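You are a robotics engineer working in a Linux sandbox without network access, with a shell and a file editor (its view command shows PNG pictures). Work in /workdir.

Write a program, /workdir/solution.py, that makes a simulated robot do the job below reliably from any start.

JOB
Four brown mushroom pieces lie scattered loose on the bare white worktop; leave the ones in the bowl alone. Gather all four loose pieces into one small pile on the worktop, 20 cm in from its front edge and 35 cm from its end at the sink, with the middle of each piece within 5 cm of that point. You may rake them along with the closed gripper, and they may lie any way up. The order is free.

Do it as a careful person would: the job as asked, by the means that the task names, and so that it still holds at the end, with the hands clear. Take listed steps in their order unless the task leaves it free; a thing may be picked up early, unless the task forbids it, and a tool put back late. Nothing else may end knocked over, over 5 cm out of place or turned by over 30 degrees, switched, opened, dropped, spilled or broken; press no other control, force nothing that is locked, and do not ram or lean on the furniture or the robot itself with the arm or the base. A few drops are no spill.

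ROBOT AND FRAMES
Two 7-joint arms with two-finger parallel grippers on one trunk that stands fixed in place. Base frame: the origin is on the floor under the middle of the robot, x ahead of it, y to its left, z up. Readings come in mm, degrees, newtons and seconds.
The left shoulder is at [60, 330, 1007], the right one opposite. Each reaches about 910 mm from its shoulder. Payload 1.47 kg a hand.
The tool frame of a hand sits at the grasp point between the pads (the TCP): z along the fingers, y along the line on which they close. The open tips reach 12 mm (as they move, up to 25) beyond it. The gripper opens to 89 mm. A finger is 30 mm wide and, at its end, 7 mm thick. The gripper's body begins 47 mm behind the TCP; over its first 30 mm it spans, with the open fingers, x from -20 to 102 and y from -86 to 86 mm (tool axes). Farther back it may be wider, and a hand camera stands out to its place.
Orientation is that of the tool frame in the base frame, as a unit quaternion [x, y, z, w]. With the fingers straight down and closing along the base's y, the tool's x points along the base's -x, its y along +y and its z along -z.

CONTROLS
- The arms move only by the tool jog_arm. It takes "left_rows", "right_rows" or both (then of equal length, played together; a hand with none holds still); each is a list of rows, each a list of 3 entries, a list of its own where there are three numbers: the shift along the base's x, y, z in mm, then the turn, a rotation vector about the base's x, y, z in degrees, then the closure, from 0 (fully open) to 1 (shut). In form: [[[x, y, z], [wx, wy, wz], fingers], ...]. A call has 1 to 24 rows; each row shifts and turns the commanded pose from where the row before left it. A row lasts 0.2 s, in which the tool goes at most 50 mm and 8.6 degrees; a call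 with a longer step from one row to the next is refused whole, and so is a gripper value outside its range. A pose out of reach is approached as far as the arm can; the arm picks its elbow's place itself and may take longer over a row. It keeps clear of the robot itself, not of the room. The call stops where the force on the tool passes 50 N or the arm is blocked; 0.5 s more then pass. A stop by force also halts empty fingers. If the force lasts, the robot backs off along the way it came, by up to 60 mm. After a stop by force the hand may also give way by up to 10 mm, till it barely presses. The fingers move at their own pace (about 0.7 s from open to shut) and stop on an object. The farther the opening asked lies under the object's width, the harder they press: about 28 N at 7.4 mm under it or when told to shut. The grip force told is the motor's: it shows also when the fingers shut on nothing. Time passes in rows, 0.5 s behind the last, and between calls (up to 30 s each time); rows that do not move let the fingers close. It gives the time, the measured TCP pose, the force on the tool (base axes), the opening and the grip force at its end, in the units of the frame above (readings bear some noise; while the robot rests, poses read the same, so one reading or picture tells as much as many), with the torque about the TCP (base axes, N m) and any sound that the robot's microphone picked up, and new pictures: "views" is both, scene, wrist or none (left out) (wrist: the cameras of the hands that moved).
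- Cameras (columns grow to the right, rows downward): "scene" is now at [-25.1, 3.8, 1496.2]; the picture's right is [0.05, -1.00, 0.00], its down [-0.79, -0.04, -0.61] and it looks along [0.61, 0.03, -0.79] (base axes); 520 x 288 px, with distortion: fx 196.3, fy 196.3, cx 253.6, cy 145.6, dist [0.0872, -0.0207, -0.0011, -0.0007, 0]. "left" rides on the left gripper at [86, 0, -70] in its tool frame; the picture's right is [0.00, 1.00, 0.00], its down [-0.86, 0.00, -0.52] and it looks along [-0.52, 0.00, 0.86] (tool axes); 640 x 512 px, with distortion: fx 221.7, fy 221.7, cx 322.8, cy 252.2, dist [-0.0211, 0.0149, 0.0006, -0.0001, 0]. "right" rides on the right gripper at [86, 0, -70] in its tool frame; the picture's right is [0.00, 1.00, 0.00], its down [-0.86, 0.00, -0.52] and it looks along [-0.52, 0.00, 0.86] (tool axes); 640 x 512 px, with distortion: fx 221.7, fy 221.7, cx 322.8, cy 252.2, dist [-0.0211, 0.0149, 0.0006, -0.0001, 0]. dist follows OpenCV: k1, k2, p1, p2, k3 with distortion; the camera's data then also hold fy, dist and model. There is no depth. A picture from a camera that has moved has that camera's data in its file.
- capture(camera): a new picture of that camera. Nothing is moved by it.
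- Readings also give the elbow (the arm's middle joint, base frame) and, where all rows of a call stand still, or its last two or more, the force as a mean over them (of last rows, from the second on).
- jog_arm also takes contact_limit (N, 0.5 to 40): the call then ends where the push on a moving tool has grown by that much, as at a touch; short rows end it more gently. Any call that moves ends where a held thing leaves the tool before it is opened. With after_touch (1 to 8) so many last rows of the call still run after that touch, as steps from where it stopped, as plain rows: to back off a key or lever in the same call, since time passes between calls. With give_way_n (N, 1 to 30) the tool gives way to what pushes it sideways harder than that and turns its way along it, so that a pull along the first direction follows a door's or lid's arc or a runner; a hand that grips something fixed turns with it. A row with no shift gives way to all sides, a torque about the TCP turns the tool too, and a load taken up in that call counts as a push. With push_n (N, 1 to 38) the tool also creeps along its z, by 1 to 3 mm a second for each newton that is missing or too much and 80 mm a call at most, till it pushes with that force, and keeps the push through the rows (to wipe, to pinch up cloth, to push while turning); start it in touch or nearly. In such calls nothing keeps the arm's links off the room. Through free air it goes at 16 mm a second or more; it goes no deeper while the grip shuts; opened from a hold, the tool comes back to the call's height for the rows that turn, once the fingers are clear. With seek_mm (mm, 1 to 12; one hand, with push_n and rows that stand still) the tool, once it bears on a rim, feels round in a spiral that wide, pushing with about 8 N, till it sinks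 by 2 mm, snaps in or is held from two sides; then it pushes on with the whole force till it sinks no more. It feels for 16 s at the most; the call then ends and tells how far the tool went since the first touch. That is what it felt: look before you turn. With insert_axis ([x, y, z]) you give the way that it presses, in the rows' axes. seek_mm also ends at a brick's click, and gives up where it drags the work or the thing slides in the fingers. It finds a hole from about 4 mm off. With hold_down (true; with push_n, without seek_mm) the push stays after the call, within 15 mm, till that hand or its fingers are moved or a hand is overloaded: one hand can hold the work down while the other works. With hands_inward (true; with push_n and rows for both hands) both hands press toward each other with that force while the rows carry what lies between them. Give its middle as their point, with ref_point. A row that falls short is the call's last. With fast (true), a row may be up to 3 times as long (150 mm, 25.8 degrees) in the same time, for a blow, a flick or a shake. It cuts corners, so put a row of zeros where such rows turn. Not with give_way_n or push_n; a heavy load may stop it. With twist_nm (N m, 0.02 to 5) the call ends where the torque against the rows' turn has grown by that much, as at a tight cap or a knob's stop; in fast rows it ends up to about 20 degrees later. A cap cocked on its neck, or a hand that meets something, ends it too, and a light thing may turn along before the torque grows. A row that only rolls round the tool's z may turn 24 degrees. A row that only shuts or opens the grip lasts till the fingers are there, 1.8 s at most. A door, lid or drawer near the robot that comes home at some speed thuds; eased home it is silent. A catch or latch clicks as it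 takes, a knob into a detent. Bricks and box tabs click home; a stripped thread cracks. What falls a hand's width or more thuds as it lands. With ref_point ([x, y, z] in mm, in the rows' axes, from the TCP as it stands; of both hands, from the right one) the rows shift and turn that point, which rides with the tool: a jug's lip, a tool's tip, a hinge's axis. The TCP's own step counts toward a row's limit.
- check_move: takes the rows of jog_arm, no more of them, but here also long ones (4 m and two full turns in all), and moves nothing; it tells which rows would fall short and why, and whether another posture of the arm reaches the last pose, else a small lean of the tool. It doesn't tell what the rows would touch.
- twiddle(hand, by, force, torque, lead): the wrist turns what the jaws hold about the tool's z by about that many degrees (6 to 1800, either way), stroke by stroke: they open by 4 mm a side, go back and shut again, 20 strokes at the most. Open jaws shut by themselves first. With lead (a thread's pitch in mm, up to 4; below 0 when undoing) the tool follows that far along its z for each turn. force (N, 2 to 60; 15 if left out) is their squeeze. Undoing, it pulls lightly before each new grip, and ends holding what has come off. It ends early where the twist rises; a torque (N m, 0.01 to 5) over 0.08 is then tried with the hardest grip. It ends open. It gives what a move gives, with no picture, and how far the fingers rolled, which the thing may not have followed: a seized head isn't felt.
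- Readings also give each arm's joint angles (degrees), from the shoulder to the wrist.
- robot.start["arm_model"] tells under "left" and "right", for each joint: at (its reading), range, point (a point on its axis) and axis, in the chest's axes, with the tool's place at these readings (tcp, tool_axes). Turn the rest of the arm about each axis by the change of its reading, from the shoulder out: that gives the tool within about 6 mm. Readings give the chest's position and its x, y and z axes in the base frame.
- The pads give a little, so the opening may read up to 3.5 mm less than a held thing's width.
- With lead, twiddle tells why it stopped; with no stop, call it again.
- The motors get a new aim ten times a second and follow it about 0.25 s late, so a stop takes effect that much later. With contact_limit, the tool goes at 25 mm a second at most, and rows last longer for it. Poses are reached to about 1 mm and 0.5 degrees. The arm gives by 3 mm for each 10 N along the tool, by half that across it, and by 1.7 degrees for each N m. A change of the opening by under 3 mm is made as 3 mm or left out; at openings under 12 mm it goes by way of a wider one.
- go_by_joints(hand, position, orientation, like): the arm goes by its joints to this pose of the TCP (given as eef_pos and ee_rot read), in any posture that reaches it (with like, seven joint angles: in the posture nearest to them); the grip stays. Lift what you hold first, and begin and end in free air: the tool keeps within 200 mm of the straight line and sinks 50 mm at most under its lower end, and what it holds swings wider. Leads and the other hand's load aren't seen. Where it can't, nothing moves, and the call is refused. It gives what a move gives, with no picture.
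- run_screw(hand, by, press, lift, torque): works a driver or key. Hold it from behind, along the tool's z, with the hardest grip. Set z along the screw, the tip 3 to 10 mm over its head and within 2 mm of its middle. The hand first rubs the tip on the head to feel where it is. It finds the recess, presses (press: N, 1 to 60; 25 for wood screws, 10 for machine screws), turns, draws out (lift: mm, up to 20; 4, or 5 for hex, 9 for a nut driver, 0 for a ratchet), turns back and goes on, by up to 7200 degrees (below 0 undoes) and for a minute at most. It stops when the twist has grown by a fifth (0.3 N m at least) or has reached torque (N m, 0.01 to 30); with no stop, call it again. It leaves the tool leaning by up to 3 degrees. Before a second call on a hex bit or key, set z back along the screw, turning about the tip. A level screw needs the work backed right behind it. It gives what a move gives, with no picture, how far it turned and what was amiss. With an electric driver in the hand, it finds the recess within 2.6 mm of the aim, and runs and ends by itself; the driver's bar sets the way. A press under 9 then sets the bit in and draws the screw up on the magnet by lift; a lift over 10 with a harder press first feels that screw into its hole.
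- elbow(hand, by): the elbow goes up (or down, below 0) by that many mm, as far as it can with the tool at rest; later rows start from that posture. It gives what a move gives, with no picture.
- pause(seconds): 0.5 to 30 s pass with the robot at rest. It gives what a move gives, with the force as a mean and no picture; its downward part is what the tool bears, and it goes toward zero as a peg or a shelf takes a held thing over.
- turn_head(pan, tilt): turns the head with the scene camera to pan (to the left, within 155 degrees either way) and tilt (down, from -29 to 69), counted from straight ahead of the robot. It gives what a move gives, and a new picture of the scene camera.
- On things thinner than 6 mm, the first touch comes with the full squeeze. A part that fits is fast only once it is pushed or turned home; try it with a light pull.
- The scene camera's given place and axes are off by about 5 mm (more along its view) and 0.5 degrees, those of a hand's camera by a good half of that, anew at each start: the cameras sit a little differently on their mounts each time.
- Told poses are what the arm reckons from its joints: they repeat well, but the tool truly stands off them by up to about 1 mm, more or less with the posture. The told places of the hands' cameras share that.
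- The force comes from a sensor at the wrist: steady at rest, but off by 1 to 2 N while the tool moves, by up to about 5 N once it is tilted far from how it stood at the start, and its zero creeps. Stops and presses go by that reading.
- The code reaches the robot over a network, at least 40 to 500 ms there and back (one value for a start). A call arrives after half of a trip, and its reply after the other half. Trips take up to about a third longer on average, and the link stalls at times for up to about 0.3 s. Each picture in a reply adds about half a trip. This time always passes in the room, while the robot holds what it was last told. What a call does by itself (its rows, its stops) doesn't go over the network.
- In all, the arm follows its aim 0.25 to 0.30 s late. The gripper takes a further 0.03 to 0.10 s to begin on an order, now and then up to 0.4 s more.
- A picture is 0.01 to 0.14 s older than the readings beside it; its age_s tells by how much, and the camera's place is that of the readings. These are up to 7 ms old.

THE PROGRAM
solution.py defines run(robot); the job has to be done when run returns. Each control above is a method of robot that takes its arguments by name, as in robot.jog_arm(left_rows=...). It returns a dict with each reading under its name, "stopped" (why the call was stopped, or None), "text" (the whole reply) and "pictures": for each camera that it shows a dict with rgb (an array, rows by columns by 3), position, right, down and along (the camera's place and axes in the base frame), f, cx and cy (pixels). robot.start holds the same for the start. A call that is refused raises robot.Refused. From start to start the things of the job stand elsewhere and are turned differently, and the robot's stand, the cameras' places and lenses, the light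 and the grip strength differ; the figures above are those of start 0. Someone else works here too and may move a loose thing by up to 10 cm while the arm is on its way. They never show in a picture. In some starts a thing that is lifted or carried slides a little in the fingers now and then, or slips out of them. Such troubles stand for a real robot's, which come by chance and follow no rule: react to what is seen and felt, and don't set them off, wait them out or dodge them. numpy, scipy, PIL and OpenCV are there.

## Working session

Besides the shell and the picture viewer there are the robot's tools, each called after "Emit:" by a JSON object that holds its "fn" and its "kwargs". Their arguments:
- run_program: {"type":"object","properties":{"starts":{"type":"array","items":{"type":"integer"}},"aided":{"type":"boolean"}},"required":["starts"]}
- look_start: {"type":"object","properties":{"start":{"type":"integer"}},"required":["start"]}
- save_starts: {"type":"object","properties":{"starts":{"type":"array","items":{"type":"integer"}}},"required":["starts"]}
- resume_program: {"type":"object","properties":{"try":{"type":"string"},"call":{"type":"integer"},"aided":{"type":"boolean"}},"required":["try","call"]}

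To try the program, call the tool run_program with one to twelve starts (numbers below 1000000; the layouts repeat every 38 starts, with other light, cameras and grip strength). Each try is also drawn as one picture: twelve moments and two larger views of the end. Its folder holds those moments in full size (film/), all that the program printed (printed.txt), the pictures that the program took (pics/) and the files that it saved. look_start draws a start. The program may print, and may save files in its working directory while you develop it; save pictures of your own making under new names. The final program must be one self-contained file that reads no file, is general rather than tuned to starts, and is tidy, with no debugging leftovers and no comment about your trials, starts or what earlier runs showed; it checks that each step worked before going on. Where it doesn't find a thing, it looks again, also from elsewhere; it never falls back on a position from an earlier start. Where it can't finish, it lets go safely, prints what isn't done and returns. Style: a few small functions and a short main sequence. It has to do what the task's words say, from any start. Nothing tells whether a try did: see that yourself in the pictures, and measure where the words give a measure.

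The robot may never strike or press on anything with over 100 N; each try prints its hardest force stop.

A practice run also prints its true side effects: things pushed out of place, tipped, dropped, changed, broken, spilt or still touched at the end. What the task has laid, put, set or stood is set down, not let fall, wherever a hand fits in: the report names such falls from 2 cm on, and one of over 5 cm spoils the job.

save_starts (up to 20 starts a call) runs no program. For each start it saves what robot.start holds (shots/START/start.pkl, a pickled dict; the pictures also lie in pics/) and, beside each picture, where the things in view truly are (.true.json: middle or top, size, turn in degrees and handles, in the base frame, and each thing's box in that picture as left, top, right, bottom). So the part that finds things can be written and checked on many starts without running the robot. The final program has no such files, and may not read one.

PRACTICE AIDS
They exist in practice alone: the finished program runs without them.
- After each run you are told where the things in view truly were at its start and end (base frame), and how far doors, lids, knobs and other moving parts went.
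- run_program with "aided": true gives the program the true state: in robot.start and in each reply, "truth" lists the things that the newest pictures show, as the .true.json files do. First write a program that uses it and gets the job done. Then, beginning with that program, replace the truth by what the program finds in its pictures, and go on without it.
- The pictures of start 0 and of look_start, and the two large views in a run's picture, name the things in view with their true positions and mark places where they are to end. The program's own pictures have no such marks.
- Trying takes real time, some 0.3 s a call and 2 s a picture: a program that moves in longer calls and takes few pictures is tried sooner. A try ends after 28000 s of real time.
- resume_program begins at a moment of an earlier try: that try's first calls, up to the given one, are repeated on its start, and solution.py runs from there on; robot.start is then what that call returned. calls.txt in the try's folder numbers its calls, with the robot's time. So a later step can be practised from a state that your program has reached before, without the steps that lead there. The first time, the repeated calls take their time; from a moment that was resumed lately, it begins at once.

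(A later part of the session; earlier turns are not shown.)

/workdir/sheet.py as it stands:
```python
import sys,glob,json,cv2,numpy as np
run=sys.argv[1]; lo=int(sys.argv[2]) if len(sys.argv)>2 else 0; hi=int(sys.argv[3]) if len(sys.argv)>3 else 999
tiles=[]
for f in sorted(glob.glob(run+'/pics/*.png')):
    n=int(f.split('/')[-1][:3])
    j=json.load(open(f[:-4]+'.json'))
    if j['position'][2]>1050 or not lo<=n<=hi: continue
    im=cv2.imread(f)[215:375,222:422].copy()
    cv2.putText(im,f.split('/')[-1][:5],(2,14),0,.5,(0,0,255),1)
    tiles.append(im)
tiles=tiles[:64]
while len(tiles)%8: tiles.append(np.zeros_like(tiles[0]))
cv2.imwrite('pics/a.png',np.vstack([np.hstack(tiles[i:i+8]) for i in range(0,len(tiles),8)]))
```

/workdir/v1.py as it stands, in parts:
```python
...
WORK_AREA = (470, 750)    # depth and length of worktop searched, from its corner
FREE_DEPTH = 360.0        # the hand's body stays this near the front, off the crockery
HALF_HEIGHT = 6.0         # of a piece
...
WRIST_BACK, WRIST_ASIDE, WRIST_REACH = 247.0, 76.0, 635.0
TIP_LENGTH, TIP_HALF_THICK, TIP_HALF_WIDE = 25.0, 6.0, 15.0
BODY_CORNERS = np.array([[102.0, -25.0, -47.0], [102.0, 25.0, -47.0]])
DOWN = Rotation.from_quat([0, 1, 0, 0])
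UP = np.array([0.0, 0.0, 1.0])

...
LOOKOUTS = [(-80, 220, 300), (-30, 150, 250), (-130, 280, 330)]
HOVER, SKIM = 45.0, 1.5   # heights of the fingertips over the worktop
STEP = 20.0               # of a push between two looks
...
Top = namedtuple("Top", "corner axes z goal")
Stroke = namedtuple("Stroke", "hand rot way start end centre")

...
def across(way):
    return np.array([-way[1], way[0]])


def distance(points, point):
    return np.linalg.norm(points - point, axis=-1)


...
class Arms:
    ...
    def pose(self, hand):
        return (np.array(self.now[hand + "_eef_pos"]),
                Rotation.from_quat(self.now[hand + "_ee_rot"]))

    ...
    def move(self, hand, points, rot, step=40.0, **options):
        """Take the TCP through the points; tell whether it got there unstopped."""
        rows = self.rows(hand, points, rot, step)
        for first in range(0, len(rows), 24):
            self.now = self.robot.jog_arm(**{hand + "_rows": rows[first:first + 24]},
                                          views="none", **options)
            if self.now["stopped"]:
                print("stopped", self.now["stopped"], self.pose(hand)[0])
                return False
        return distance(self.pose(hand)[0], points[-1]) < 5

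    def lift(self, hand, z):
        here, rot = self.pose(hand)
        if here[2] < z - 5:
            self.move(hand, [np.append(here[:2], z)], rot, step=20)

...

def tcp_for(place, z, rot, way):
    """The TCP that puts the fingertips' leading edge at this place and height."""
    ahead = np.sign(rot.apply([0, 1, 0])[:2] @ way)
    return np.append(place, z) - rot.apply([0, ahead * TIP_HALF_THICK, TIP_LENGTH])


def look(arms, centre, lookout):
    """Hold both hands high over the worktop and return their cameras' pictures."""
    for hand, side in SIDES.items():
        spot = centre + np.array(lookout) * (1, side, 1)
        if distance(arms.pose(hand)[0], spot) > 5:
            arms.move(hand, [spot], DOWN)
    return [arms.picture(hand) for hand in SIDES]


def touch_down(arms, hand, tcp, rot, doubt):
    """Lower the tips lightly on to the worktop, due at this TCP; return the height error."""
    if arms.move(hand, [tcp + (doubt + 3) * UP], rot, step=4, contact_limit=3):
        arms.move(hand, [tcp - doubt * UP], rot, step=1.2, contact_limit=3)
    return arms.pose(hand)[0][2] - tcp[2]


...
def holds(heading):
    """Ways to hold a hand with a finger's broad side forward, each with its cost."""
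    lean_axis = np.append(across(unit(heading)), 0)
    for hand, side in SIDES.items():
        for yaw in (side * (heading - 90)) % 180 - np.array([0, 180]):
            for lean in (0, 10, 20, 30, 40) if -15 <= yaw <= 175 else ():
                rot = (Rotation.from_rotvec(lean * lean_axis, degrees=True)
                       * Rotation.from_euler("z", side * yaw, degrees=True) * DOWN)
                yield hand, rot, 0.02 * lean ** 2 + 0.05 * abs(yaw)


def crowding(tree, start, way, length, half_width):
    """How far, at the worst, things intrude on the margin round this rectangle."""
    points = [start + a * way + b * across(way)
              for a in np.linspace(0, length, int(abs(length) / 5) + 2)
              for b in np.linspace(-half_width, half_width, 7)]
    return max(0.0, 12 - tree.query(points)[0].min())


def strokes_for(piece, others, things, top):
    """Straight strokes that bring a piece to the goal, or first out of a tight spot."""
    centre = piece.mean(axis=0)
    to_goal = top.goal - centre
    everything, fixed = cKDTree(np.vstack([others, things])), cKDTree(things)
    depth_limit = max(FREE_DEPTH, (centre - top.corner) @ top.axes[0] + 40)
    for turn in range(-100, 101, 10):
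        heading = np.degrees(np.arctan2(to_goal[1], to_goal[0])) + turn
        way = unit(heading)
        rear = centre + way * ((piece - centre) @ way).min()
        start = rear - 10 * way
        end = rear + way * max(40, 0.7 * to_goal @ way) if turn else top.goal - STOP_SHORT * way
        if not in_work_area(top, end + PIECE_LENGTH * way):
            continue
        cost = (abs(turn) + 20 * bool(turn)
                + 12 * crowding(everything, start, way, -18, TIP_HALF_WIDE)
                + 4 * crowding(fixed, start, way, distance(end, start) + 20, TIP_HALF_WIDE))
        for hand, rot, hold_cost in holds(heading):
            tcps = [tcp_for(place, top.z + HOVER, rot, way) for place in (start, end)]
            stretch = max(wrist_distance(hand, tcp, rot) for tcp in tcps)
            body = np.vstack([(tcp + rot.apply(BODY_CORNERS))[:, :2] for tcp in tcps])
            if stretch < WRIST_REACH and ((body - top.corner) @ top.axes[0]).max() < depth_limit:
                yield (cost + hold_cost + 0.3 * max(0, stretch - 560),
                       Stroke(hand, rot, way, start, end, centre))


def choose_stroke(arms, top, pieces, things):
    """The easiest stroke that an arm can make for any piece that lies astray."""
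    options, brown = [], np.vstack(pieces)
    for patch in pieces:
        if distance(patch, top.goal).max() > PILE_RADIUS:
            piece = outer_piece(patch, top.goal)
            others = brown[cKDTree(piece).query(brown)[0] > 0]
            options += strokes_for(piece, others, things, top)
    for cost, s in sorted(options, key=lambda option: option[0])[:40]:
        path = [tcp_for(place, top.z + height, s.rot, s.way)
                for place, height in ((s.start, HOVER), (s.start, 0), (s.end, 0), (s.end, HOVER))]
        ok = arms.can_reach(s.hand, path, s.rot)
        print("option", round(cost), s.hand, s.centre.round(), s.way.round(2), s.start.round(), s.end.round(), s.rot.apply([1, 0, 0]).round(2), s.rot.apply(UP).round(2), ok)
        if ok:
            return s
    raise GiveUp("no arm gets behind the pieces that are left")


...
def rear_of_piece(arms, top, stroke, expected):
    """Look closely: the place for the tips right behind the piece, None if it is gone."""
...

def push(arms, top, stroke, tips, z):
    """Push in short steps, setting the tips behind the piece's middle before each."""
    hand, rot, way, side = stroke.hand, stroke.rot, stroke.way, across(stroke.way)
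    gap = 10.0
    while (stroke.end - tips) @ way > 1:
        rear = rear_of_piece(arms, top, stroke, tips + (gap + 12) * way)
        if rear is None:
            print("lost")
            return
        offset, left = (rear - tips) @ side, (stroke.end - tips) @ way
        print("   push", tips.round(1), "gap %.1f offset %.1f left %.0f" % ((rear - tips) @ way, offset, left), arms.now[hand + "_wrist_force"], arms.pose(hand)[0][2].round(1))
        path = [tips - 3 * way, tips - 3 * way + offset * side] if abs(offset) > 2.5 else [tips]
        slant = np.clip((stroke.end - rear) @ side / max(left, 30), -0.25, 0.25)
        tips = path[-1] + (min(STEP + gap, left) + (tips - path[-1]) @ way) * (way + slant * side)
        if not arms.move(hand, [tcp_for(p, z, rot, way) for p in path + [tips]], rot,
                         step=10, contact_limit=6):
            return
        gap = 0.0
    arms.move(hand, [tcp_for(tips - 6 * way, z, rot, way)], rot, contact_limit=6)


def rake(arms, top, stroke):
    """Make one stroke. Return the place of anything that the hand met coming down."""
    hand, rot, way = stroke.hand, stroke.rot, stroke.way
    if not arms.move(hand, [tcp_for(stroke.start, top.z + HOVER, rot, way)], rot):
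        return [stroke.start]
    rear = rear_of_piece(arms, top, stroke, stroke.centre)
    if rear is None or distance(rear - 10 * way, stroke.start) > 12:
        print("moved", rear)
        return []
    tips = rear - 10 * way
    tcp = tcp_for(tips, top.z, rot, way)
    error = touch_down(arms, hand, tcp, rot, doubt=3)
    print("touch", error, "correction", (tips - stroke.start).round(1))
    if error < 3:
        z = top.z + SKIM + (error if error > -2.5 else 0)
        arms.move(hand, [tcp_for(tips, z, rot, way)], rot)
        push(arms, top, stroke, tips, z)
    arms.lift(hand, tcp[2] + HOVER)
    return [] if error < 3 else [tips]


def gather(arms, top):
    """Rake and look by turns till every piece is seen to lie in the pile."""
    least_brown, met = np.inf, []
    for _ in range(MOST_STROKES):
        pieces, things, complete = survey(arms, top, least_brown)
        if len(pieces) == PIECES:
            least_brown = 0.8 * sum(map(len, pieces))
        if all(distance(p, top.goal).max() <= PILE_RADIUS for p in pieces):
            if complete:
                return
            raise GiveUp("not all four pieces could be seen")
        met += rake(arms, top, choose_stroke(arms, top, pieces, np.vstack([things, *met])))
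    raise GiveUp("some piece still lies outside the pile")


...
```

View /workdir/pics/a.png

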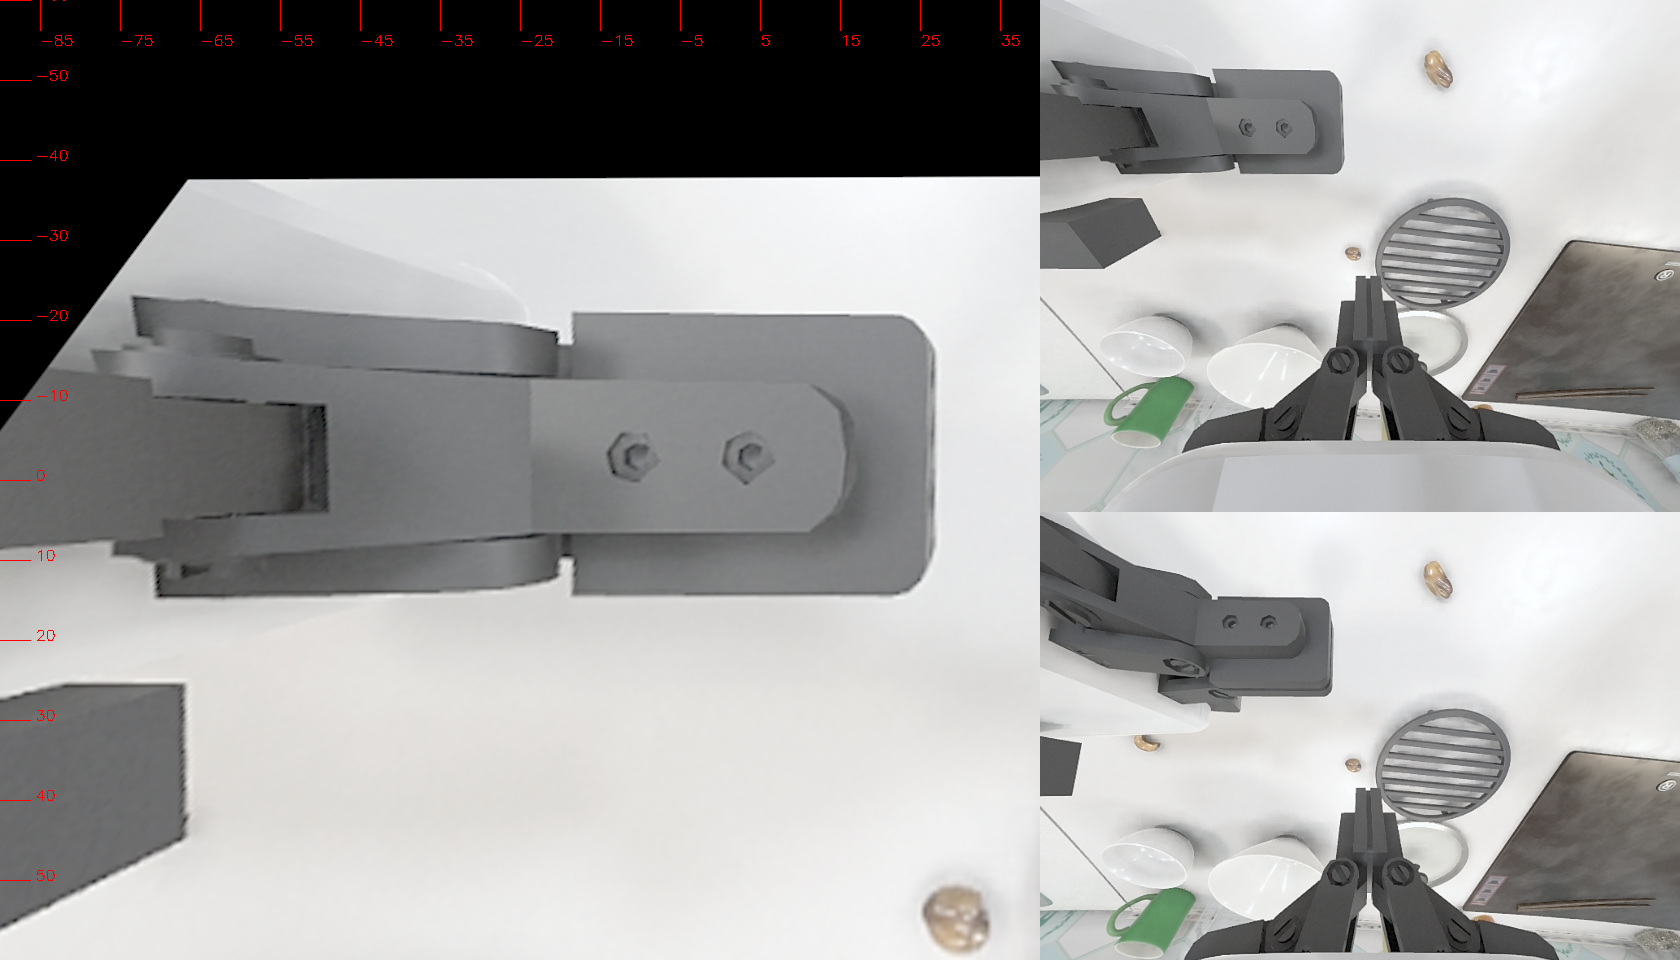

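```bash
cd /workdir; python - <<'E'
s=open('v1.py').read()
s=s.replace('''TIP_LENGTH, TIP_HALF_THICK, TIP_HALF_WIDE = 25.0, 6.0, 15.0
''','''TIP_LENGTH, TIP_HALF_THICK, TIP_HALF_WIDE = 25.0, 6.0, 15.0
STRAP_UP, STRAP_THICK = 10.5, 6.5   # the ledge on a finger's back
LEANS = {0: 0, 20: 10, 30: 22, 40: 50}
''')
s=s.replace('FREE_DEPTH = 360.0','FREE_DEPTH = 390.0')
s=s.replace('HOVER, SKIM = 45.0, 1.5   # heights of the fingertips over the worktop','HOVER = 45.0   # heights of the fingertips over the worktop\nGAP = 7.0')
s=s.replace('"hand rot way start end centre"','"hand rot lean way start end centre"')
a=s.index('def tcp_for'); b=s.index('def look(')
s=s[:a]+'''def tcp_for(stroke, place, z):
    """The TCP that puts the finger's foremost ledge over this place, its tip at height z."""
    sin, cos = np.sin(np.radians(stroke.lean)), np.cos(np.radians(stroke.lean))
    ahead = (TIP_HALF_THICK + STRAP_THICK) * cos - (TIP_LENGTH - STRAP_UP) * sin
    return np.append(place - ahead * stroke.way, z + TIP_LENGTH * cos + TIP_HALF_THICK * abs(sin))


'''+s[b:]
s=s.replace('''for lean in (0, 10, 20, 30, 40) if -15 <= yaw <= 175 else ():''','''for lean in LEANS if -15 <= yaw <= 175 else ():''')
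s=s.replace('yield hand, rot, 0.02 * lean ** 2 + 0.05 * abs(yaw)','yield hand, rot, lean, LEANS[lean] + 0.05 * abs(yaw)')
s=s.replace('start = rear - 10 * way','start = rear - GAP * way')
s=s.replace('crowding(everything, start, way, -18,','crowding(everything, start, way, -24,')
s=s.replace('''        for hand, rot, hold_cost in holds(heading):
            tcps = [tcp_for(place, top.z + HOVER, rot, way) for place in (start, end)]''','''        for hand, rot, lean, hold_cost in holds(heading):
            stroke = Stroke(hand, rot, lean, way, start, end, centre)
            tcps = [tcp_for(stroke, place, top.z + HOVER) for place in (start, end)]''')
s=s.replace('''                yield (cost + hold_cost + 0.3 * max(0, stretch - 560),
                       Stroke(hand, rot, way, start, end, centre))''','''                yield cost + hold_cost + 0.3 * max(0, stretch - 560), stroke''')
s=s.replace('tcp_for(place, top.z + height, s.rot, s.way)','tcp_for(s, place, top.z + height)')
s=s.replace('s.rot.apply(UP).round(2), ok','"lean", s.lean, ok')
a=s.index('def push('); b=s.index('def gather(')
s=s[:a]+'''def push(arms, top, stroke, tips, z):
    """Push in short steps, backing off after each to see the piece and get behind it."""
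    way, side = stroke.way, across(stroke.way)
    while (stroke.end - tips) @ way > GAP + 2:
        rear = rear_of_piece(arms, top, stroke, tips + (GAP + 12) * way)
        if rear is None:
            print("lost")
            return
        offset = (rear - tips) @ side
        print("   push lean %d gap %.1f offset %.1f left %.0f" % (stroke.lean, (rear - tips) @ way, offset, (stroke.end - tips) @ way), arms.now[stroke.hand + "_wrist_force"], arms.pose(stroke.hand)[0][2].round(1))
        tips = tips + side * offset
        left = stroke.end - tips
        slant = np.clip(left @ side / max(left @ way, 30), -0.25, 0.25)
        front = tips + min(GAP + STEP, left @ way) * (way + slant * side)
        path = [tips, front, front - GAP * way]
        if not arms.move(stroke.hand, [tcp_for(stroke, p, z) for p in path], stroke.rot,
                         step=10, contact_limit=3.5):
            print("JAM lean", stroke.lean)
            return
        tips = path[-1]


def rake(arms, top, stroke):
    """Make one stroke. Return the place of anything that the hand met coming down."""
    hand, rot, way = stroke.hand, stroke.rot, stroke.way
    if not arms.move(hand, [tcp_for(stroke, stroke.start, top.z + HOVER)], rot):
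        return [stroke.start]
    rear = rear_of_piece(arms, top, stroke, stroke.centre)
    if rear is None or distance(rear - GAP * way, stroke.start) > 12:
        print("moved", rear)
        return []
    tips = rear - GAP * way
    tcp = tcp_for(stroke, tips, top.z)
    error = touch_down(arms, hand, tcp, rot, doubt=4)
    print("touch", round(error, 1), "correction", (tips - stroke.start).round(1))
    if error < 3:
        z = top.z + (4.5 if stroke.lean == 0 else 1.5) + (error if error > -3.5 else 0)
        arms.move(hand, [tcp_for(stroke, tips, z)], rot)
        push(arms, top, stroke, tips, z)
    arms.lift(hand, tcp[2] + HOVER)
    return [] if error < 3 else [tips]


'''+s[b:]
s=s.replace('''                print("stopped", self.now["stopped"], self.pose(hand)[0])''','''                if "as much as was asked" not in self.now["stopped"]:
                    print("STOPPED", self.now["stopped"], self.pose(hand)[0])''')
open('v2.py','w').write(s); open('solution.py','w').write(s)
E
cat > stats.py <<'E'
import sys,re,collections,numpy as np
off=collections.defaultdict(list); gap=collections.defaultdict(list); jam=collections.Counter()
for r in sys.argv[1:]:
    first=True; n=0; ev=[]
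    for l in open(r+'/printed.txt'):
        if l.startswith('touch'): first=True; n+=1
        m=re.match(r'\s+push lean (\S+) gap (\S+) offset (\S+)',l)
        if m:
            if not first: off[m[1]].append(float(m[3])); gap[m[1]].append(float(m[2]))
            first=False
        if l.startswith('JAM'): jam[l.split()[-1]]+=1
        if l.startswith(('lost','moved','STOP','The pile','Trace')) or (l.startswith('touch') and float(l.split()[1])>=3): ev.append(l.strip()[:70])
    print(r,n,'strokes',ev)
for k in off:
    o=np.abs(off[k]); print('lean',k,'steps',len(o),'|off| mean %.1f p90 %.1f max %.1f'%(o.mean(),np.percentile(o,90),o.max()),'gap %.1f'%np.median(gap[k]),'jams',jam[k])
E
```

```text
(no output)
```

Emit:
{"fn": "run_program", "kwargs": {"starts": [8,3,13]}}

```text
start 8: the program ran to its end; ended at 206 s after 138 calls; force stops 0; side effects: none; picture: runs/007_start8/film.png
truly, at the start (base frame, mm): mushroom piece middle [449.0, 153.0, 856.0], turned 51.0 degrees; right worktop top [625.0, -38.0, 850.0], turned -97.0 degrees; mushroom piece middle [391.0, -197.0, 856.0], turned -179.0 degrees; mushroom piece middle [650.0, 69.0, 856.0], turned -94.0 degrees; mushroom piece middle [615.0, -203.0, 855.0], turned -138.0 degrees; trivet middle [656.0, 190.0, 859.0], turned -97.0 degrees; rice bowl middle [810.0, -261.0, 877.0], turned -97.0 degrees
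truly, at the end (base frame, mm): mushroom piece middle [497.0, -18.0, 856.0], turned 21.0 degrees; right worktop top [625.0, -38.0, 850.0], turned -97.0 degrees; mushroom piece middle [479.0, -59.0, 856.0], turned -157.0 degrees; mushroom piece middle [525.0, -26.0, 856.0], turned -14.0 degrees; mushroom piece middle [496.0, -69.0, 855.0], turned -118.0 degrees; trivet middle [656.0, 190.0, 859.0], turned -97.0 degrees
truly, parts that move: right food cupboard door turns from 0 (shut) to 108 (open) degrees: 0 at the start, 0 to 0 on the way, 0 at the end; right ring key slides from 0 (shut) to 2 (open) mm: -0 at the start, -0 to -0 on the way, -0 at the end; left food cupboard door turns from 0 (shut) to 108 (open) degrees: 0 at the start, 0 to 0 on the way, 0 at the end
push lean 0 gap -2.2 offset -1.0 left 120 [-0.4, -0.2, 0.2] 879.0
   push lean 0 gap -2.2 offset -0.2 left 100 [-0.3, 0.2, 0.0] 879.8
   push lean 0 gap -3.4 offset -0.0 left 80 [-0.5, 0.4, -0.1] 878.5
   push lean 0 gap -1.8 offset -1.3 left 60 [-0.3, 0.0, 0.1] 878.9
   push lean 0 gap -3.0 offset 0.6 left 40 [-0.1, 0.0, 0.0] 879.6
   push lean 0 gap -1.8 offset -1.3 left 20 [-0.3, 0.2, -0.1] 878.4
survey [([485.0, -67.0], 152, 40), ([493.0, -21.0], 147, 38), ([612.0, -206.0], 161, 209), ([647.0, 68.0], 122, 197)] True
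option 40 left [ 612. -206.] [-0.57  0.82] [ 625. -223.] [518. -69.] [-0.82 -0.57  0.  ] lean 30 True
touch -0.8 correction [-3.5  8.3]
   push lean 30 gap 6.4 offset -0.1 left 179 [0.0, 0.4, -0.1] 873.8
   push lean 30 gap 15.3 offset 4.1 left 159 [0.1, 0.0, 0.0] 873.9
   push lean 30 gap 17.6 offset 4.0 left 139 [-0.3, 0.3, 0.1] 873.1
   push lean 30 gap 13.1 offset 5.8 left 119 [-0.1, 0.3, -0.3] 874.7
   push lean 30 gap 11.6 offset 7.7 left 99 [-0.2, 0.1, -0.1] 873.0
   push lean 30 gap 13.7 offset 4.9 left 79 [-0.1, 0.1, 0.0] 874.6
   push lean 30 gap 16.0 offset 5.9 left 59 [0.0, 0.0, -0.1] 872.9
   push lean 30 gap 11.6 offset 6.0 left 39 [0.0, -0.1, 0.0] 873.8
   push lean 30 gap 11.4 offset 7.0 left 19 [0.2, 0.0, 0.0] 874.6
survey [([484.0, -65.0], 292, 46), ([493.0, -21.0], 150, 39), ([647.0, 68.0], 124, 197)] True
option 74 left [647.  68.] [-1.    0.03] [667.  67.] [561.  71.] [-0.03 -1.   -0.  ] lean 20 True
touch -0.3 correction [-4.  -0.4]
   push lean 20 gap 8.9 offset -0.6 left 102 [-0.2, -0.1, -0.2] 874.8
   push lean 20 gap 10.7 offset 3.4 left 82 [0.2, -0.1, -0.2] 874.9
   push lean 20 gap 10.7 offset 3.1 left 62 [0.4, -0.1, -0.5] 875.8
   push lean 20 gap 10.6 offset 3.2 left 42 [0.4, -0.1, -0.1] 874.1
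   push lean 20 gap 9.0 offset 4.8 left 22 [0.3, 0.2, -0.3] 875.1
survey [([484.0, -65.0], 292, 46), ([493.0, -21.0], 149, 39), ([551.0, 62.0], 115, 130)] True
option 8 left [551.  62.] [-0.41 -0.91] [558.  79.] [513. -20.] [ 0.91 -0.41  0.  ] lean 0 True
touch 0.1 correction [ 2.4 -2.4]
   push lean 0 gap 7.8 offset -1.9 left 108 [0.3, 0.2, -0.2] 877.7
   push lean 0 gap 3.0 offset 2.4 left 88 [0.1, 0.2, 0.0] 878.2
   push lean 0 gap 3.8 offset 3.0 left 68 [0.5, 0.1, -0.2] 878.1
   push lean 0 gap 3.4 offset 4.5 left 48 [0.4, 0.3, 0.0] 878.1
   push lean 0 gap 3.3 offset 8.6 left 28 [0.5, 0.2, 0.1] 878.3
survey [([484.0, -65.0], 291, 45), ([506.0, -24.0], 261, 38)] True
Done: the four pieces lie in one pile at the goal.

start 3: the program ran to its end; ended at 380 s after 262 calls; force stops 0; side effects: none; picture: runs/007_start3/film.png
truly, at the start (base frame, mm): mushroom piece middle [473.0, 186.0, 856.0], turned 134.0 degrees; right worktop top [675.0, 10.0, 850.0], turned -87.0 degrees; mushroom piece middle [500.0, -154.0, 856.0], turned 27.0 degrees; mushroom piece middle [630.0, 102.0, 856.0], turned -71.0 degrees; mushroom piece middle [683.0, -169.0, 855.0], turned -37.0 degrees; trivet middle [669.0, 240.0, 859.0], turned -87.0 degrees
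truly, at the end (base frame, mm): mushroom piece middle [536.0, -1.0, 856.0], turned -150.0 degrees; right worktop top [675.0, 10.0, 850.0], turned -87.0 degrees; mushroom piece middle [548.0, -43.0, 856.0], turned -25.0 degrees; mushroom piece middle [569.0, -2.0, 856.0], turned -70.0 degrees; mushroom piece middle [674.0, -102.0, 855.0], turned -52.0 degrees; rice bowl middle [894.0, -181.0, 877.0], turned -87.0 degrees; serving bowl middle [879.0, 29.0, 892.0], turned -87.0 degrees; measuring jug middle [1059.0, -63.0, 922.0], turned -157.0 degrees; trivet middle [669.0, 240.0, 859.0], turned -87.0 degrees; mug middle [1076.0, -232.0, 897.0], turned -127.0 degrees; glass pot lid middle [874.0, 259.0, 874.0], turned -87.0 degrees
truly, parts that move: left food cupboard door turns from 0 (shut) to 108 (open) degrees: 0 at the start, 0 to 0 on the way, 0 at the end; right food cupboard door turns from 0 (shut) to 108 (open) degrees: 0 at the start, 0 to 0 on the way, 0 at the end; right ring key slides from 0 (shut) to 2 (open) mm: -0 at the start, -0 to -0 on the way, -0 at the end
81  0.59] [ 698. -123.] [578. -34.] [-0.59 -0.81 -0.  ] lean 30 True
moved [ 683.68119272 -105.71318322]
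survey [([551.0, -3.0], 277, 37), ([546.0, -48.0], 143, 43), ([676.0, -107.0], 182, 170)] True
option 37 left [ 677. -107.] [-0.81  0.59] [ 697. -122.] [578. -34.] [-0.59 -0.81  0.  ] lean 30 True
moved [ 683.89459658 -105.4229545 ]
survey [([551.0, -3.0], 281, 37), ([546.0, -48.0], 144, 43), ([677.0, -107.0], 185, 170)] True
option 37 left [ 677. -108.] [-0.81  0.59] [ 698. -122.] [578. -34.] [-0.59 -0.81 -0.  ] lean 30 True
moved [ 683.74356228 -105.62579087]
survey [([551.0, -3.0], 283, 37), ([546.0, -48.0], 145, 43), ([677.0, -107.0], 187, 171)] True
option 38 left [ 678. -108.] [-0.81  0.59] [ 698. -123.] [578. -34.] [-0.59 -0.81 -0.  ] lean 30 True
moved [ 683.81919116 -105.52317944]
survey [([551.0, -3.0], 279, 37), ([546.0, -48.0], 144, 43), ([676.0, -107.0], 185, 170)] True
option 37 left [ 677. -108.] [-0.81  0.59] [ 698. -122.] [578. -34.] [-0.59 -0.81  0.  ] lean 30 True
moved [ 683.50946725 -105.94569498]
survey [([551.0, -3.0], 287, 37), ([546.0, -48.0], 145, 43), ([677.0, -107.0], 188, 170)] True
option 38 left [ 678. -108.] [-0.81  0.59] [ 698. -123.] [578. -34.] [-0.59 -0.81 -0.  ] lean 30 True
moved [ 683.82004812 -105.52202827]
survey [([551.0, -3.0], 288, 37), ([546.0, -48.0], 146, 43), ([677.0, -107.0], 186, 170)] True
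option 37 left [ 678. -108.] [-0.81  0.59] [ 698. -122.] [578. -34.] [-0.59 -0.81 -0.  ] lean 30 True
moved [ 683.66733207 -105.72545675]
survey [([551.0, -3.0], 274, 37), ([546.0, -48.0], 145, 43), ([677.0, -107.0], 184, 170)] True
option 37 left [ 678. -107.] [-0.81  0.59] [ 698. -122.] [578. -34.] [-0.59 -0.81 -0.  ] lean 30 True
moved [ 683.8991291  -105.41116547]
survey [([551.0, -3.0], 282, 37), ([546.0, -48.0], 146, 43), ([677.0, -107.0], 186, 170)] True
option 38 left [ 678. -108.] [-0.81  0.59] [ 698. -122.] [578. -34.] [-0.59 -0.81  0.  ] lean 30 True
moved [ 683.39041245 -105.37350895]
survey [([551.0, -3.0], 276, 37), ([546.0, -48.0], 147, 43), ([676.0, -107.0], 184, 170)] True
option 37 left [ 677. -107.] [-0.81  0.59] [ 698. -122.] [578. -34.] [-0.59 -0.81  0.  ] lean 30 True
moved [ 683.90003045 -105.40724771]
survey [([551.0, -3.0], 282, 37), ([546.0, -48.0], 145, 43), ([677.0, -107.0], 185, 170)] True
option 38 left [ 678. -108.] [-0.81  0.59] [ 698. -122.] [578. -34.] [-0.59 -0.81  0.  ] lean 30 True
moved [ 683.90063924 -105.40722131]
The pile is not finished: some piece still lies outside the pile

start 13: the program ran to its end; ended at 438 s after 260 calls; force stops 0; side effects: none; picture: runs/007_start13/film.png
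truly, at the start (base frame, mm): mushroom piece middle [446.0, 226.0, 856.0], turned 156.0 degrees; right worktop top [669.0, 98.0, 850.0], turned -84.0 degrees; mushroom piece middle [490.0, -120.0, 856.0], turned -114.0 degrees; mushroom piece middle [610.0, 199.0, 856.0], turned 23.0 degrees; mushroom piece middle [660.0, -82.0, 855.0], turned 45.0 degrees; trivet middle [649.0, 328.0, 859.0], turned -84.0 degrees
truly, at the end (base frame, mm): mushroom piece middle [538.0, 87.0, 856.0], turned -177.0 degrees; right worktop top [669.0, 98.0, 850.0], turned -84.0 degrees; mushroom piece middle [548.0, 45.0, 856.0], turned -156.0 degrees; mushroom piece middle [563.0, 95.0, 856.0], turned 19.0 degrees; mushroom piece middle [571.0, 48.0, 855.0], turned 36.0 degrees; trivet middle [649.0, 328.0, 859.0], turned -84.0 degrees
truly, parts that move: right food cupboard door turns from 0 (shut) to 108 (open) degrees: 0 at the start, 0 to 0 on the way, 0 at the end; right ring key slides from 0 (shut) to 2 (open) mm: -0 at the start, -0 to -0 on the way, -0 at the end; left food cupboard door turns from 0 (shut) to 108 (open) degrees: 0 at the start, 0 to 0 on the way, 0 at the end
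3), ([551.0, 46.0], 157, 34), ([600.0, -2.0], 150, 97), ([609.0, 198.0], 109, 152)] True
option 12 left [600.  -2.] [-0.56  0.83] [611. -19.] [570.  44.] [-0.83 -0.56  0.  ] lean 20 True
touch -0.6 correction [-0.7 -1.1]
   push lean 20 gap 7.0 offset 1.5 left 76 [0.3, 0.1, -0.2] 875.4
JAM lean 20
survey [([543.0, 96.0], 155, 43), ([551.0, 46.0], 157, 34), ([595.0, 8.0], 148, 84), ([609.0, 198.0], 110, 152)] True
option 12 left [595.   8.] [-0.57  0.82] [606.  -8.] [570.  44.] [-0.82 -0.57  0.  ] lean 20 True
touch -0.5 correction [-0.7 -1.1]
   push lean 20 gap 6.5 offset 1.9 left 64 [0.1, 0.1, -0.2] 875.5
JAM lean 20
survey [([543.0, 96.0], 152, 43), ([551.0, 46.0], 155, 34), ([592.0, 13.0], 149, 79), ([609.0, 198.0], 110, 152)] True
option 12 left [592.  13.] [-0.58  0.82] [603.  -3.] [570.  44.] [-0.82 -0.58  0.  ] lean 20 True
touch -0.6 correction [-1.1 -1.4]
   push lean 20 gap 7.0 offset 0.8 left 58 [0.0, 0.0, -0.4] 874.6
JAM lean 20
survey [([543.0, 96.0], 156, 43), ([551.0, 47.0], 164, 34), ([585.0, 24.0], 149, 66), ([609.0, 198.0], 111, 152)] True
option 9 left [585.  24.] [-0.58  0.81] [596.   8.] [570.  45.] [-0.81 -0.58  0.  ] lean 0 True
touch -0.1 correction [-0.9 -1.2]
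   push lean 0 gap 7.0 offset 0.7 left 45 [-0.1, 0.1, 0.0] 878.3
   push lean 0 gap -1.4 offset -0.1 left 25 [0.0, -0.2, -0.1] 879.5
survey [([543.0, 96.0], 152, 43), ([558.0, 49.0], 302, 38), ([609.0, 198.0], 111, 152)] True
option 69 left [609. 198.] [-0.89 -0.46] [625. 206.] [551. 168.] [ 0.46 -0.89  0.  ] lean 0 True
touch -0.1 correction [ 1.7 -1.5]
   push lean 0 gap 7.0 offset 0.9 left 84 [0.1, 0.0, -0.1] 878.5
   push lean 0 gap 1.3 offset -1.7 left 64 [-0.1, -0.1, -0.1] 878.9
   push lean 0 gap 2.7 offset -1.7 left 44 [0.0, 0.1, -0.2] 878.5
   push lean 0 gap -0.3 offset -1.3 left 24 [0.1, 0.0, -0.2] 878.7
survey [([543.0, 96.0], 148, 42), ([558.0, 49.0], 295, 38), ([547.0, 171.0], 104, 116)] True
option 0 left [547. 171.] [ 0.06 -1.  ] [546. 190.] [552.  95.] [-1.   -0.06  0.  ] lean 0 True
touch -0.1 correction [-1.7 -0.1]
   push lean 0 gap 7.0 offset -0.7 left 95 [0.0, 0.2, -0.1] 878.6
   push lean 0 gap 1.1 offset 1.4 left 75 [0.0, -0.2, -0.1] 878.4
   push lean 0 gap -0.6 offset 2.5 left 55 [0.2, 0.0, -0.1] 878.9
   push lean 0 gap -0.6 offset 1.4 left 35 [-0.1, -0.1, 0.0] 878.3
   push lean 0 gap 1.6 offset -5.1 left 15 [-0.2, -0.2, -0.2] 879.0
survey [([549.0, 92.0], 266, 41), ([558.0, 49.0], 301, 38)] True
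Done: the four pieces lie in one pile at the goal.
```

```bash
cd /workdir; python stats.py runs/007_start* | cut -c1-400; grep -v '^   push' runs/007_start3/printed.txt | head -40 | cut -c1-170;  grep -v '^   push\|^survey' runs/007_start13/printed.txt | head -60 | cut -c1-170; python sheet.py runs/007_start3
```

```text
runs/007_start13 16 strokes []
runs/007_start3 11 strokes ['moved [ 683.81030543 -105.5337864 ]', 'moved [ 683.47636631 -105.98810999]', 'moved [ 683.68119272 -105.71318322]', 'moved [ 683.89459658 -105.4229545 ]', 'moved [ 683.74356228 -105.62579087]', 'moved [ 683.81919116 -105.52317944]', 'moved [ 683.50946725 -105.94569498]', 'moved [ 683.82004812 -105.52202827]', 'moved [ 683.66733207 -105.72545675]', 'moved [ 683.8991291 
runs/007_start8 5 strokes []
lean 0 steps 62 |off| mean 2.2 p90 4.5 max 8.6 gap -0.6 jams 8
lean 20 steps 12 |off| mean 1.7 p90 3.4 max 4.8 gap 6.7 jams 11
lean 30 steps 8 |off| mean 5.7 p90 7.2 max 7.7 gap 13.4 jams 0
edges 32.27903329577292 3.6029689734781805
felt 853.0 -3.7999999999999545
edges 32.537840991201996 3.609942887837133
top Top(corner=array([ 370.06286246, -375.83304515]), axes=array([[ 0.99912283,  0.04187565],
       [-0.04187565,  0.99912283]]), z=np.float64(849.2), goal=array([555.23094968, -17.76492387]))
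survey [([475.0, 183.0], 127, 230), ([501.0, -160.0], 168, 169), ([629.0, 100.0], 125, 149), ([686.0, -174.0], 210, 225)] True
option 1 right [ 501. -160.] [0.36 0.93] [ 493. -182.] [545. -44.] [-0.93  0.36  0.  ] lean 0 True
touch 0.0 correction [-0.2  7.3]
survey [([475.0, 182.0], 125, 229), ([546.0, -48.0], 147, 43), ([629.0, 100.0], 126, 149), ([686.0, -174.0], 207, 226)] True
option 1 left [475. 182.] [ 0.37 -0.93] [468. 201.] [545.   8.] [-0.93 -0.37  0.  ] lean 0 True
touch -0.1 correction [1.1 5.2]
JAM lean 0
survey [([504.0, 114.0], 155, 153), ([546.0, -48.0], 146, 43), ([629.0, 100.0], 126, 149), ([686.0, -174.0], 210, 226)] True
option 1 left [504. 114.] [ 0.36 -0.93] [497. 131.] [545.   8.] [-0.93 -0.36  0.  ] lean 0 True
touch -0.1 correction [ 4.2 -3.2]
JAM lean 0
survey [([505.0, 103.0], 153, 142), ([546.0, -48.0], 142, 43), ([629.0, 100.0], 125, 149), ([686.0, -174.0], 208, 226)] True
option 1 left [505. 103.] [ 0.38 -0.92] [498. 120.] [544.   8.] [-0.92 -0.38  0.  ] lean 0 True
touch 0.1 correction [ 3.8 -2.7]
JAM lean 0
survey [([507.0, 96.0], 156, 135), ([547.0, -48.0], 149, 43), ([630.0, 100.0], 131, 150), ([686.0, -174.0], 209, 227)] True
option 1 left [507.  96.] [ 0.39 -0.92] [500. 113.] [544.   8.] [-0.92 -0.39  0.  ] lean 0 True
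touch 0.0 correction [ 3.6 -2.8]
JAM lean 0
survey [([522.0, 44.0], 152, 81), ([546.0, -48.0], 145, 43), ([629.0, 100.0], 125, 149), ([686.0, -174.0], 207, 225)] True
option 1 left [522.  44.] [ 0.47 -0.88] [514.  60.] [542.   7.] [-0.88 -0.47  0.  ] lean 0 True
touch -0.1 correction [ 4.4 -0.7]
JAM lean 0
survey [([525.0, 33.0], 161, 70), ([546.0, -48.0], 149, 43), ([629.0, 100.0], 124, 149), ([686.0, -174.0], 208, 226)] True
option 2 left [525.  33.] [ 0.51 -0.86] [516.  49.] [541.   6.] [-0.86 -0.51  0.  ] lean 0 True
touch -0.2 correction [ 3.6 -0.4]
JAM lean 0
survey [([528.0, 28.0], 162, 65), ([546.0, -48.0], 146, 43), ([629.0, 100.0], 126, 149), ([686.0, -174.0], 204, 226)] True
option 2 left [528.  28.] [ 0.52 -0.86] [518.  44.] [541.   6.] [-0.86 -0.52  0.  ] lean 0 True
touch 0.0 correction [4.1 0.1]
survey [([538.0, -2.0], 158, 37), ([546.0, -48.0], 145, 43), ([630.0, 100.0], 129, 150), ([686.0, -174.0], 208, 226)] True
option 17 left [630. 100.] [-0.53 -0.85] [639. 115.] [570.   6.] [ 0.85 -0.53 -0.  ] lean 20 True
touch -0.2 correction [-3.1  1.7]
survey [([552.0, -3.0], 283, 36), ([546.0, -48.0], 144, 43), ([686.0, -174.0], 202, 225)] True
option 64 right [ 688. -175.] [-0.18  0.98] [ 692. -200.] [669. -70.] [-0.98 -0.18  0.  ] lean 0 True
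edges 30.980992352368304 4.398551232425086
felt 845.0 4.2000000000000455
edges 31.331941943361436 3.3623244249143602
top Top(corner=array([ 392.94982411, -302.3300113 ]), axes=array([[ 0.99415096,  0.10799936],
       [-0.10799936,  0.99415096]]), z=np.float64(849.2), goal=array([553.98024241,  67.22269723]))
option 1 right [ 489. -115.] [0.33 0.94] [ 481. -138.] [545.  41.] [-0.94  0.33  0.  ] lean 0 True
touch -0.3 correction [ 3.  -2.4]
option 2 left [451. 224.] [ 0.55 -0.83] [437. 244.] [539.  91.] [-0.83 -0.55  0.  ] lean 0 True
touch 0.0 correction [-3.6 -1.1]
option 28 left [659. -80.] [-0.58  0.81] [672. -97.] [570.  44.] [-0.81 -0.58  0.  ] lean 20 True
touch -0.5 correction [-1.9 -0.5]
JAM lean 20
option 25 left [655. -71.] [-0.59  0.81] [668. -88.] [571.  45.] [-0.81 -0.59  0.  ] lean 20 True
touch -0.8 correction [-1.  -0.7]
JAM lean 20
option 21 left [647. -60.] [-0.59  0.81] [659. -76.] [570.  45.] [-0.81 -0.59 -0.  ] lean 20 True
touch -0.4 correction [-0.5 -1.5]
JAM lean 20
option 19 left [643. -53.] [-0.6  0.8] [655. -69.] [571.  45.] [-0.8 -0.6  0. ] lean 20 True
touch -0.7 correction [-1.  -1.2]
JAM lean 20
option 13 left [629. -35.] [-0.59  0.8 ] [641. -51.] [571.  45.] [-0.8  -0.59  0.  ] lean 20 True
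touch -0.5 correction [-1.  -1.2]
JAM lean 20
option 12 left [622. -26.] [-0.59  0.81] [634. -42.] [571.  45.] [-0.81 -0.59  0.  ] lean 20 True
touch -0.6 correction [-0.9 -1.8]
JAM lean 20
option 12 left [606. -14.] [-0.54  0.84] [617. -31.] [569.  44.] [-0.84 -0.54 -0.  ] lean 20 True
touch -0.6 correction [-1.5 -1.7]
JAM lean 20
option 12 left [605.  -9.] [-0.55  0.83] [616. -26.] [569.  44.] [-0.83 -0.55 -0.  ] lean 20 True
touch -0.5 correction [-1.  -1.3]
JAM lean 20
option 12 left [600.  -2.] [-0.56  0.83] [611. -19.] [570.  44.] [-0.83 -0.56  0.  ] lean 20 True
touch -0.6 correction [-0.7 -1.1]
JAM lean 20
option 12 left [595.   8.] [-0.57  0.82] [606.  -8.] [570.  44.] [-0.82 -0.57  0.  ] lean 20 True
touch -0.5 correction [-0.7 -1.1]
JAM lean 20
option 12 left [592.  13.] [-0.58  0.82] [603.  -3.] [570.  44.] [-0.82 -0.58  0.  ] lean 20 True
touch -0.6 correction [-1.1 -1.4]
JAM lean 20
option 9 left [585.  24.] [-0.58  0.81] [596.   8.] [570.  45.] [-0.81 -0.58  0.  ] lean 0 True
touch -0.1 correction [-0.9 -1.2]
option 69 left [609. 198.] [-0.89 -0.46] [625. 206.] [551. 168.] [ 0.46 -0.89  0.  ] lean 0 True
touch -0.1 correction [ 1.7 -1.5]
option 0 left [547. 171.] [ 0.06 -1.  ] [546. 190.] [552.  95.] [-1.   -0.06  0.  ] lean 0 True
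touch -0.1 correction [-1.7 -0.1]
Done: the four pieces lie in one pile at the goal.
```

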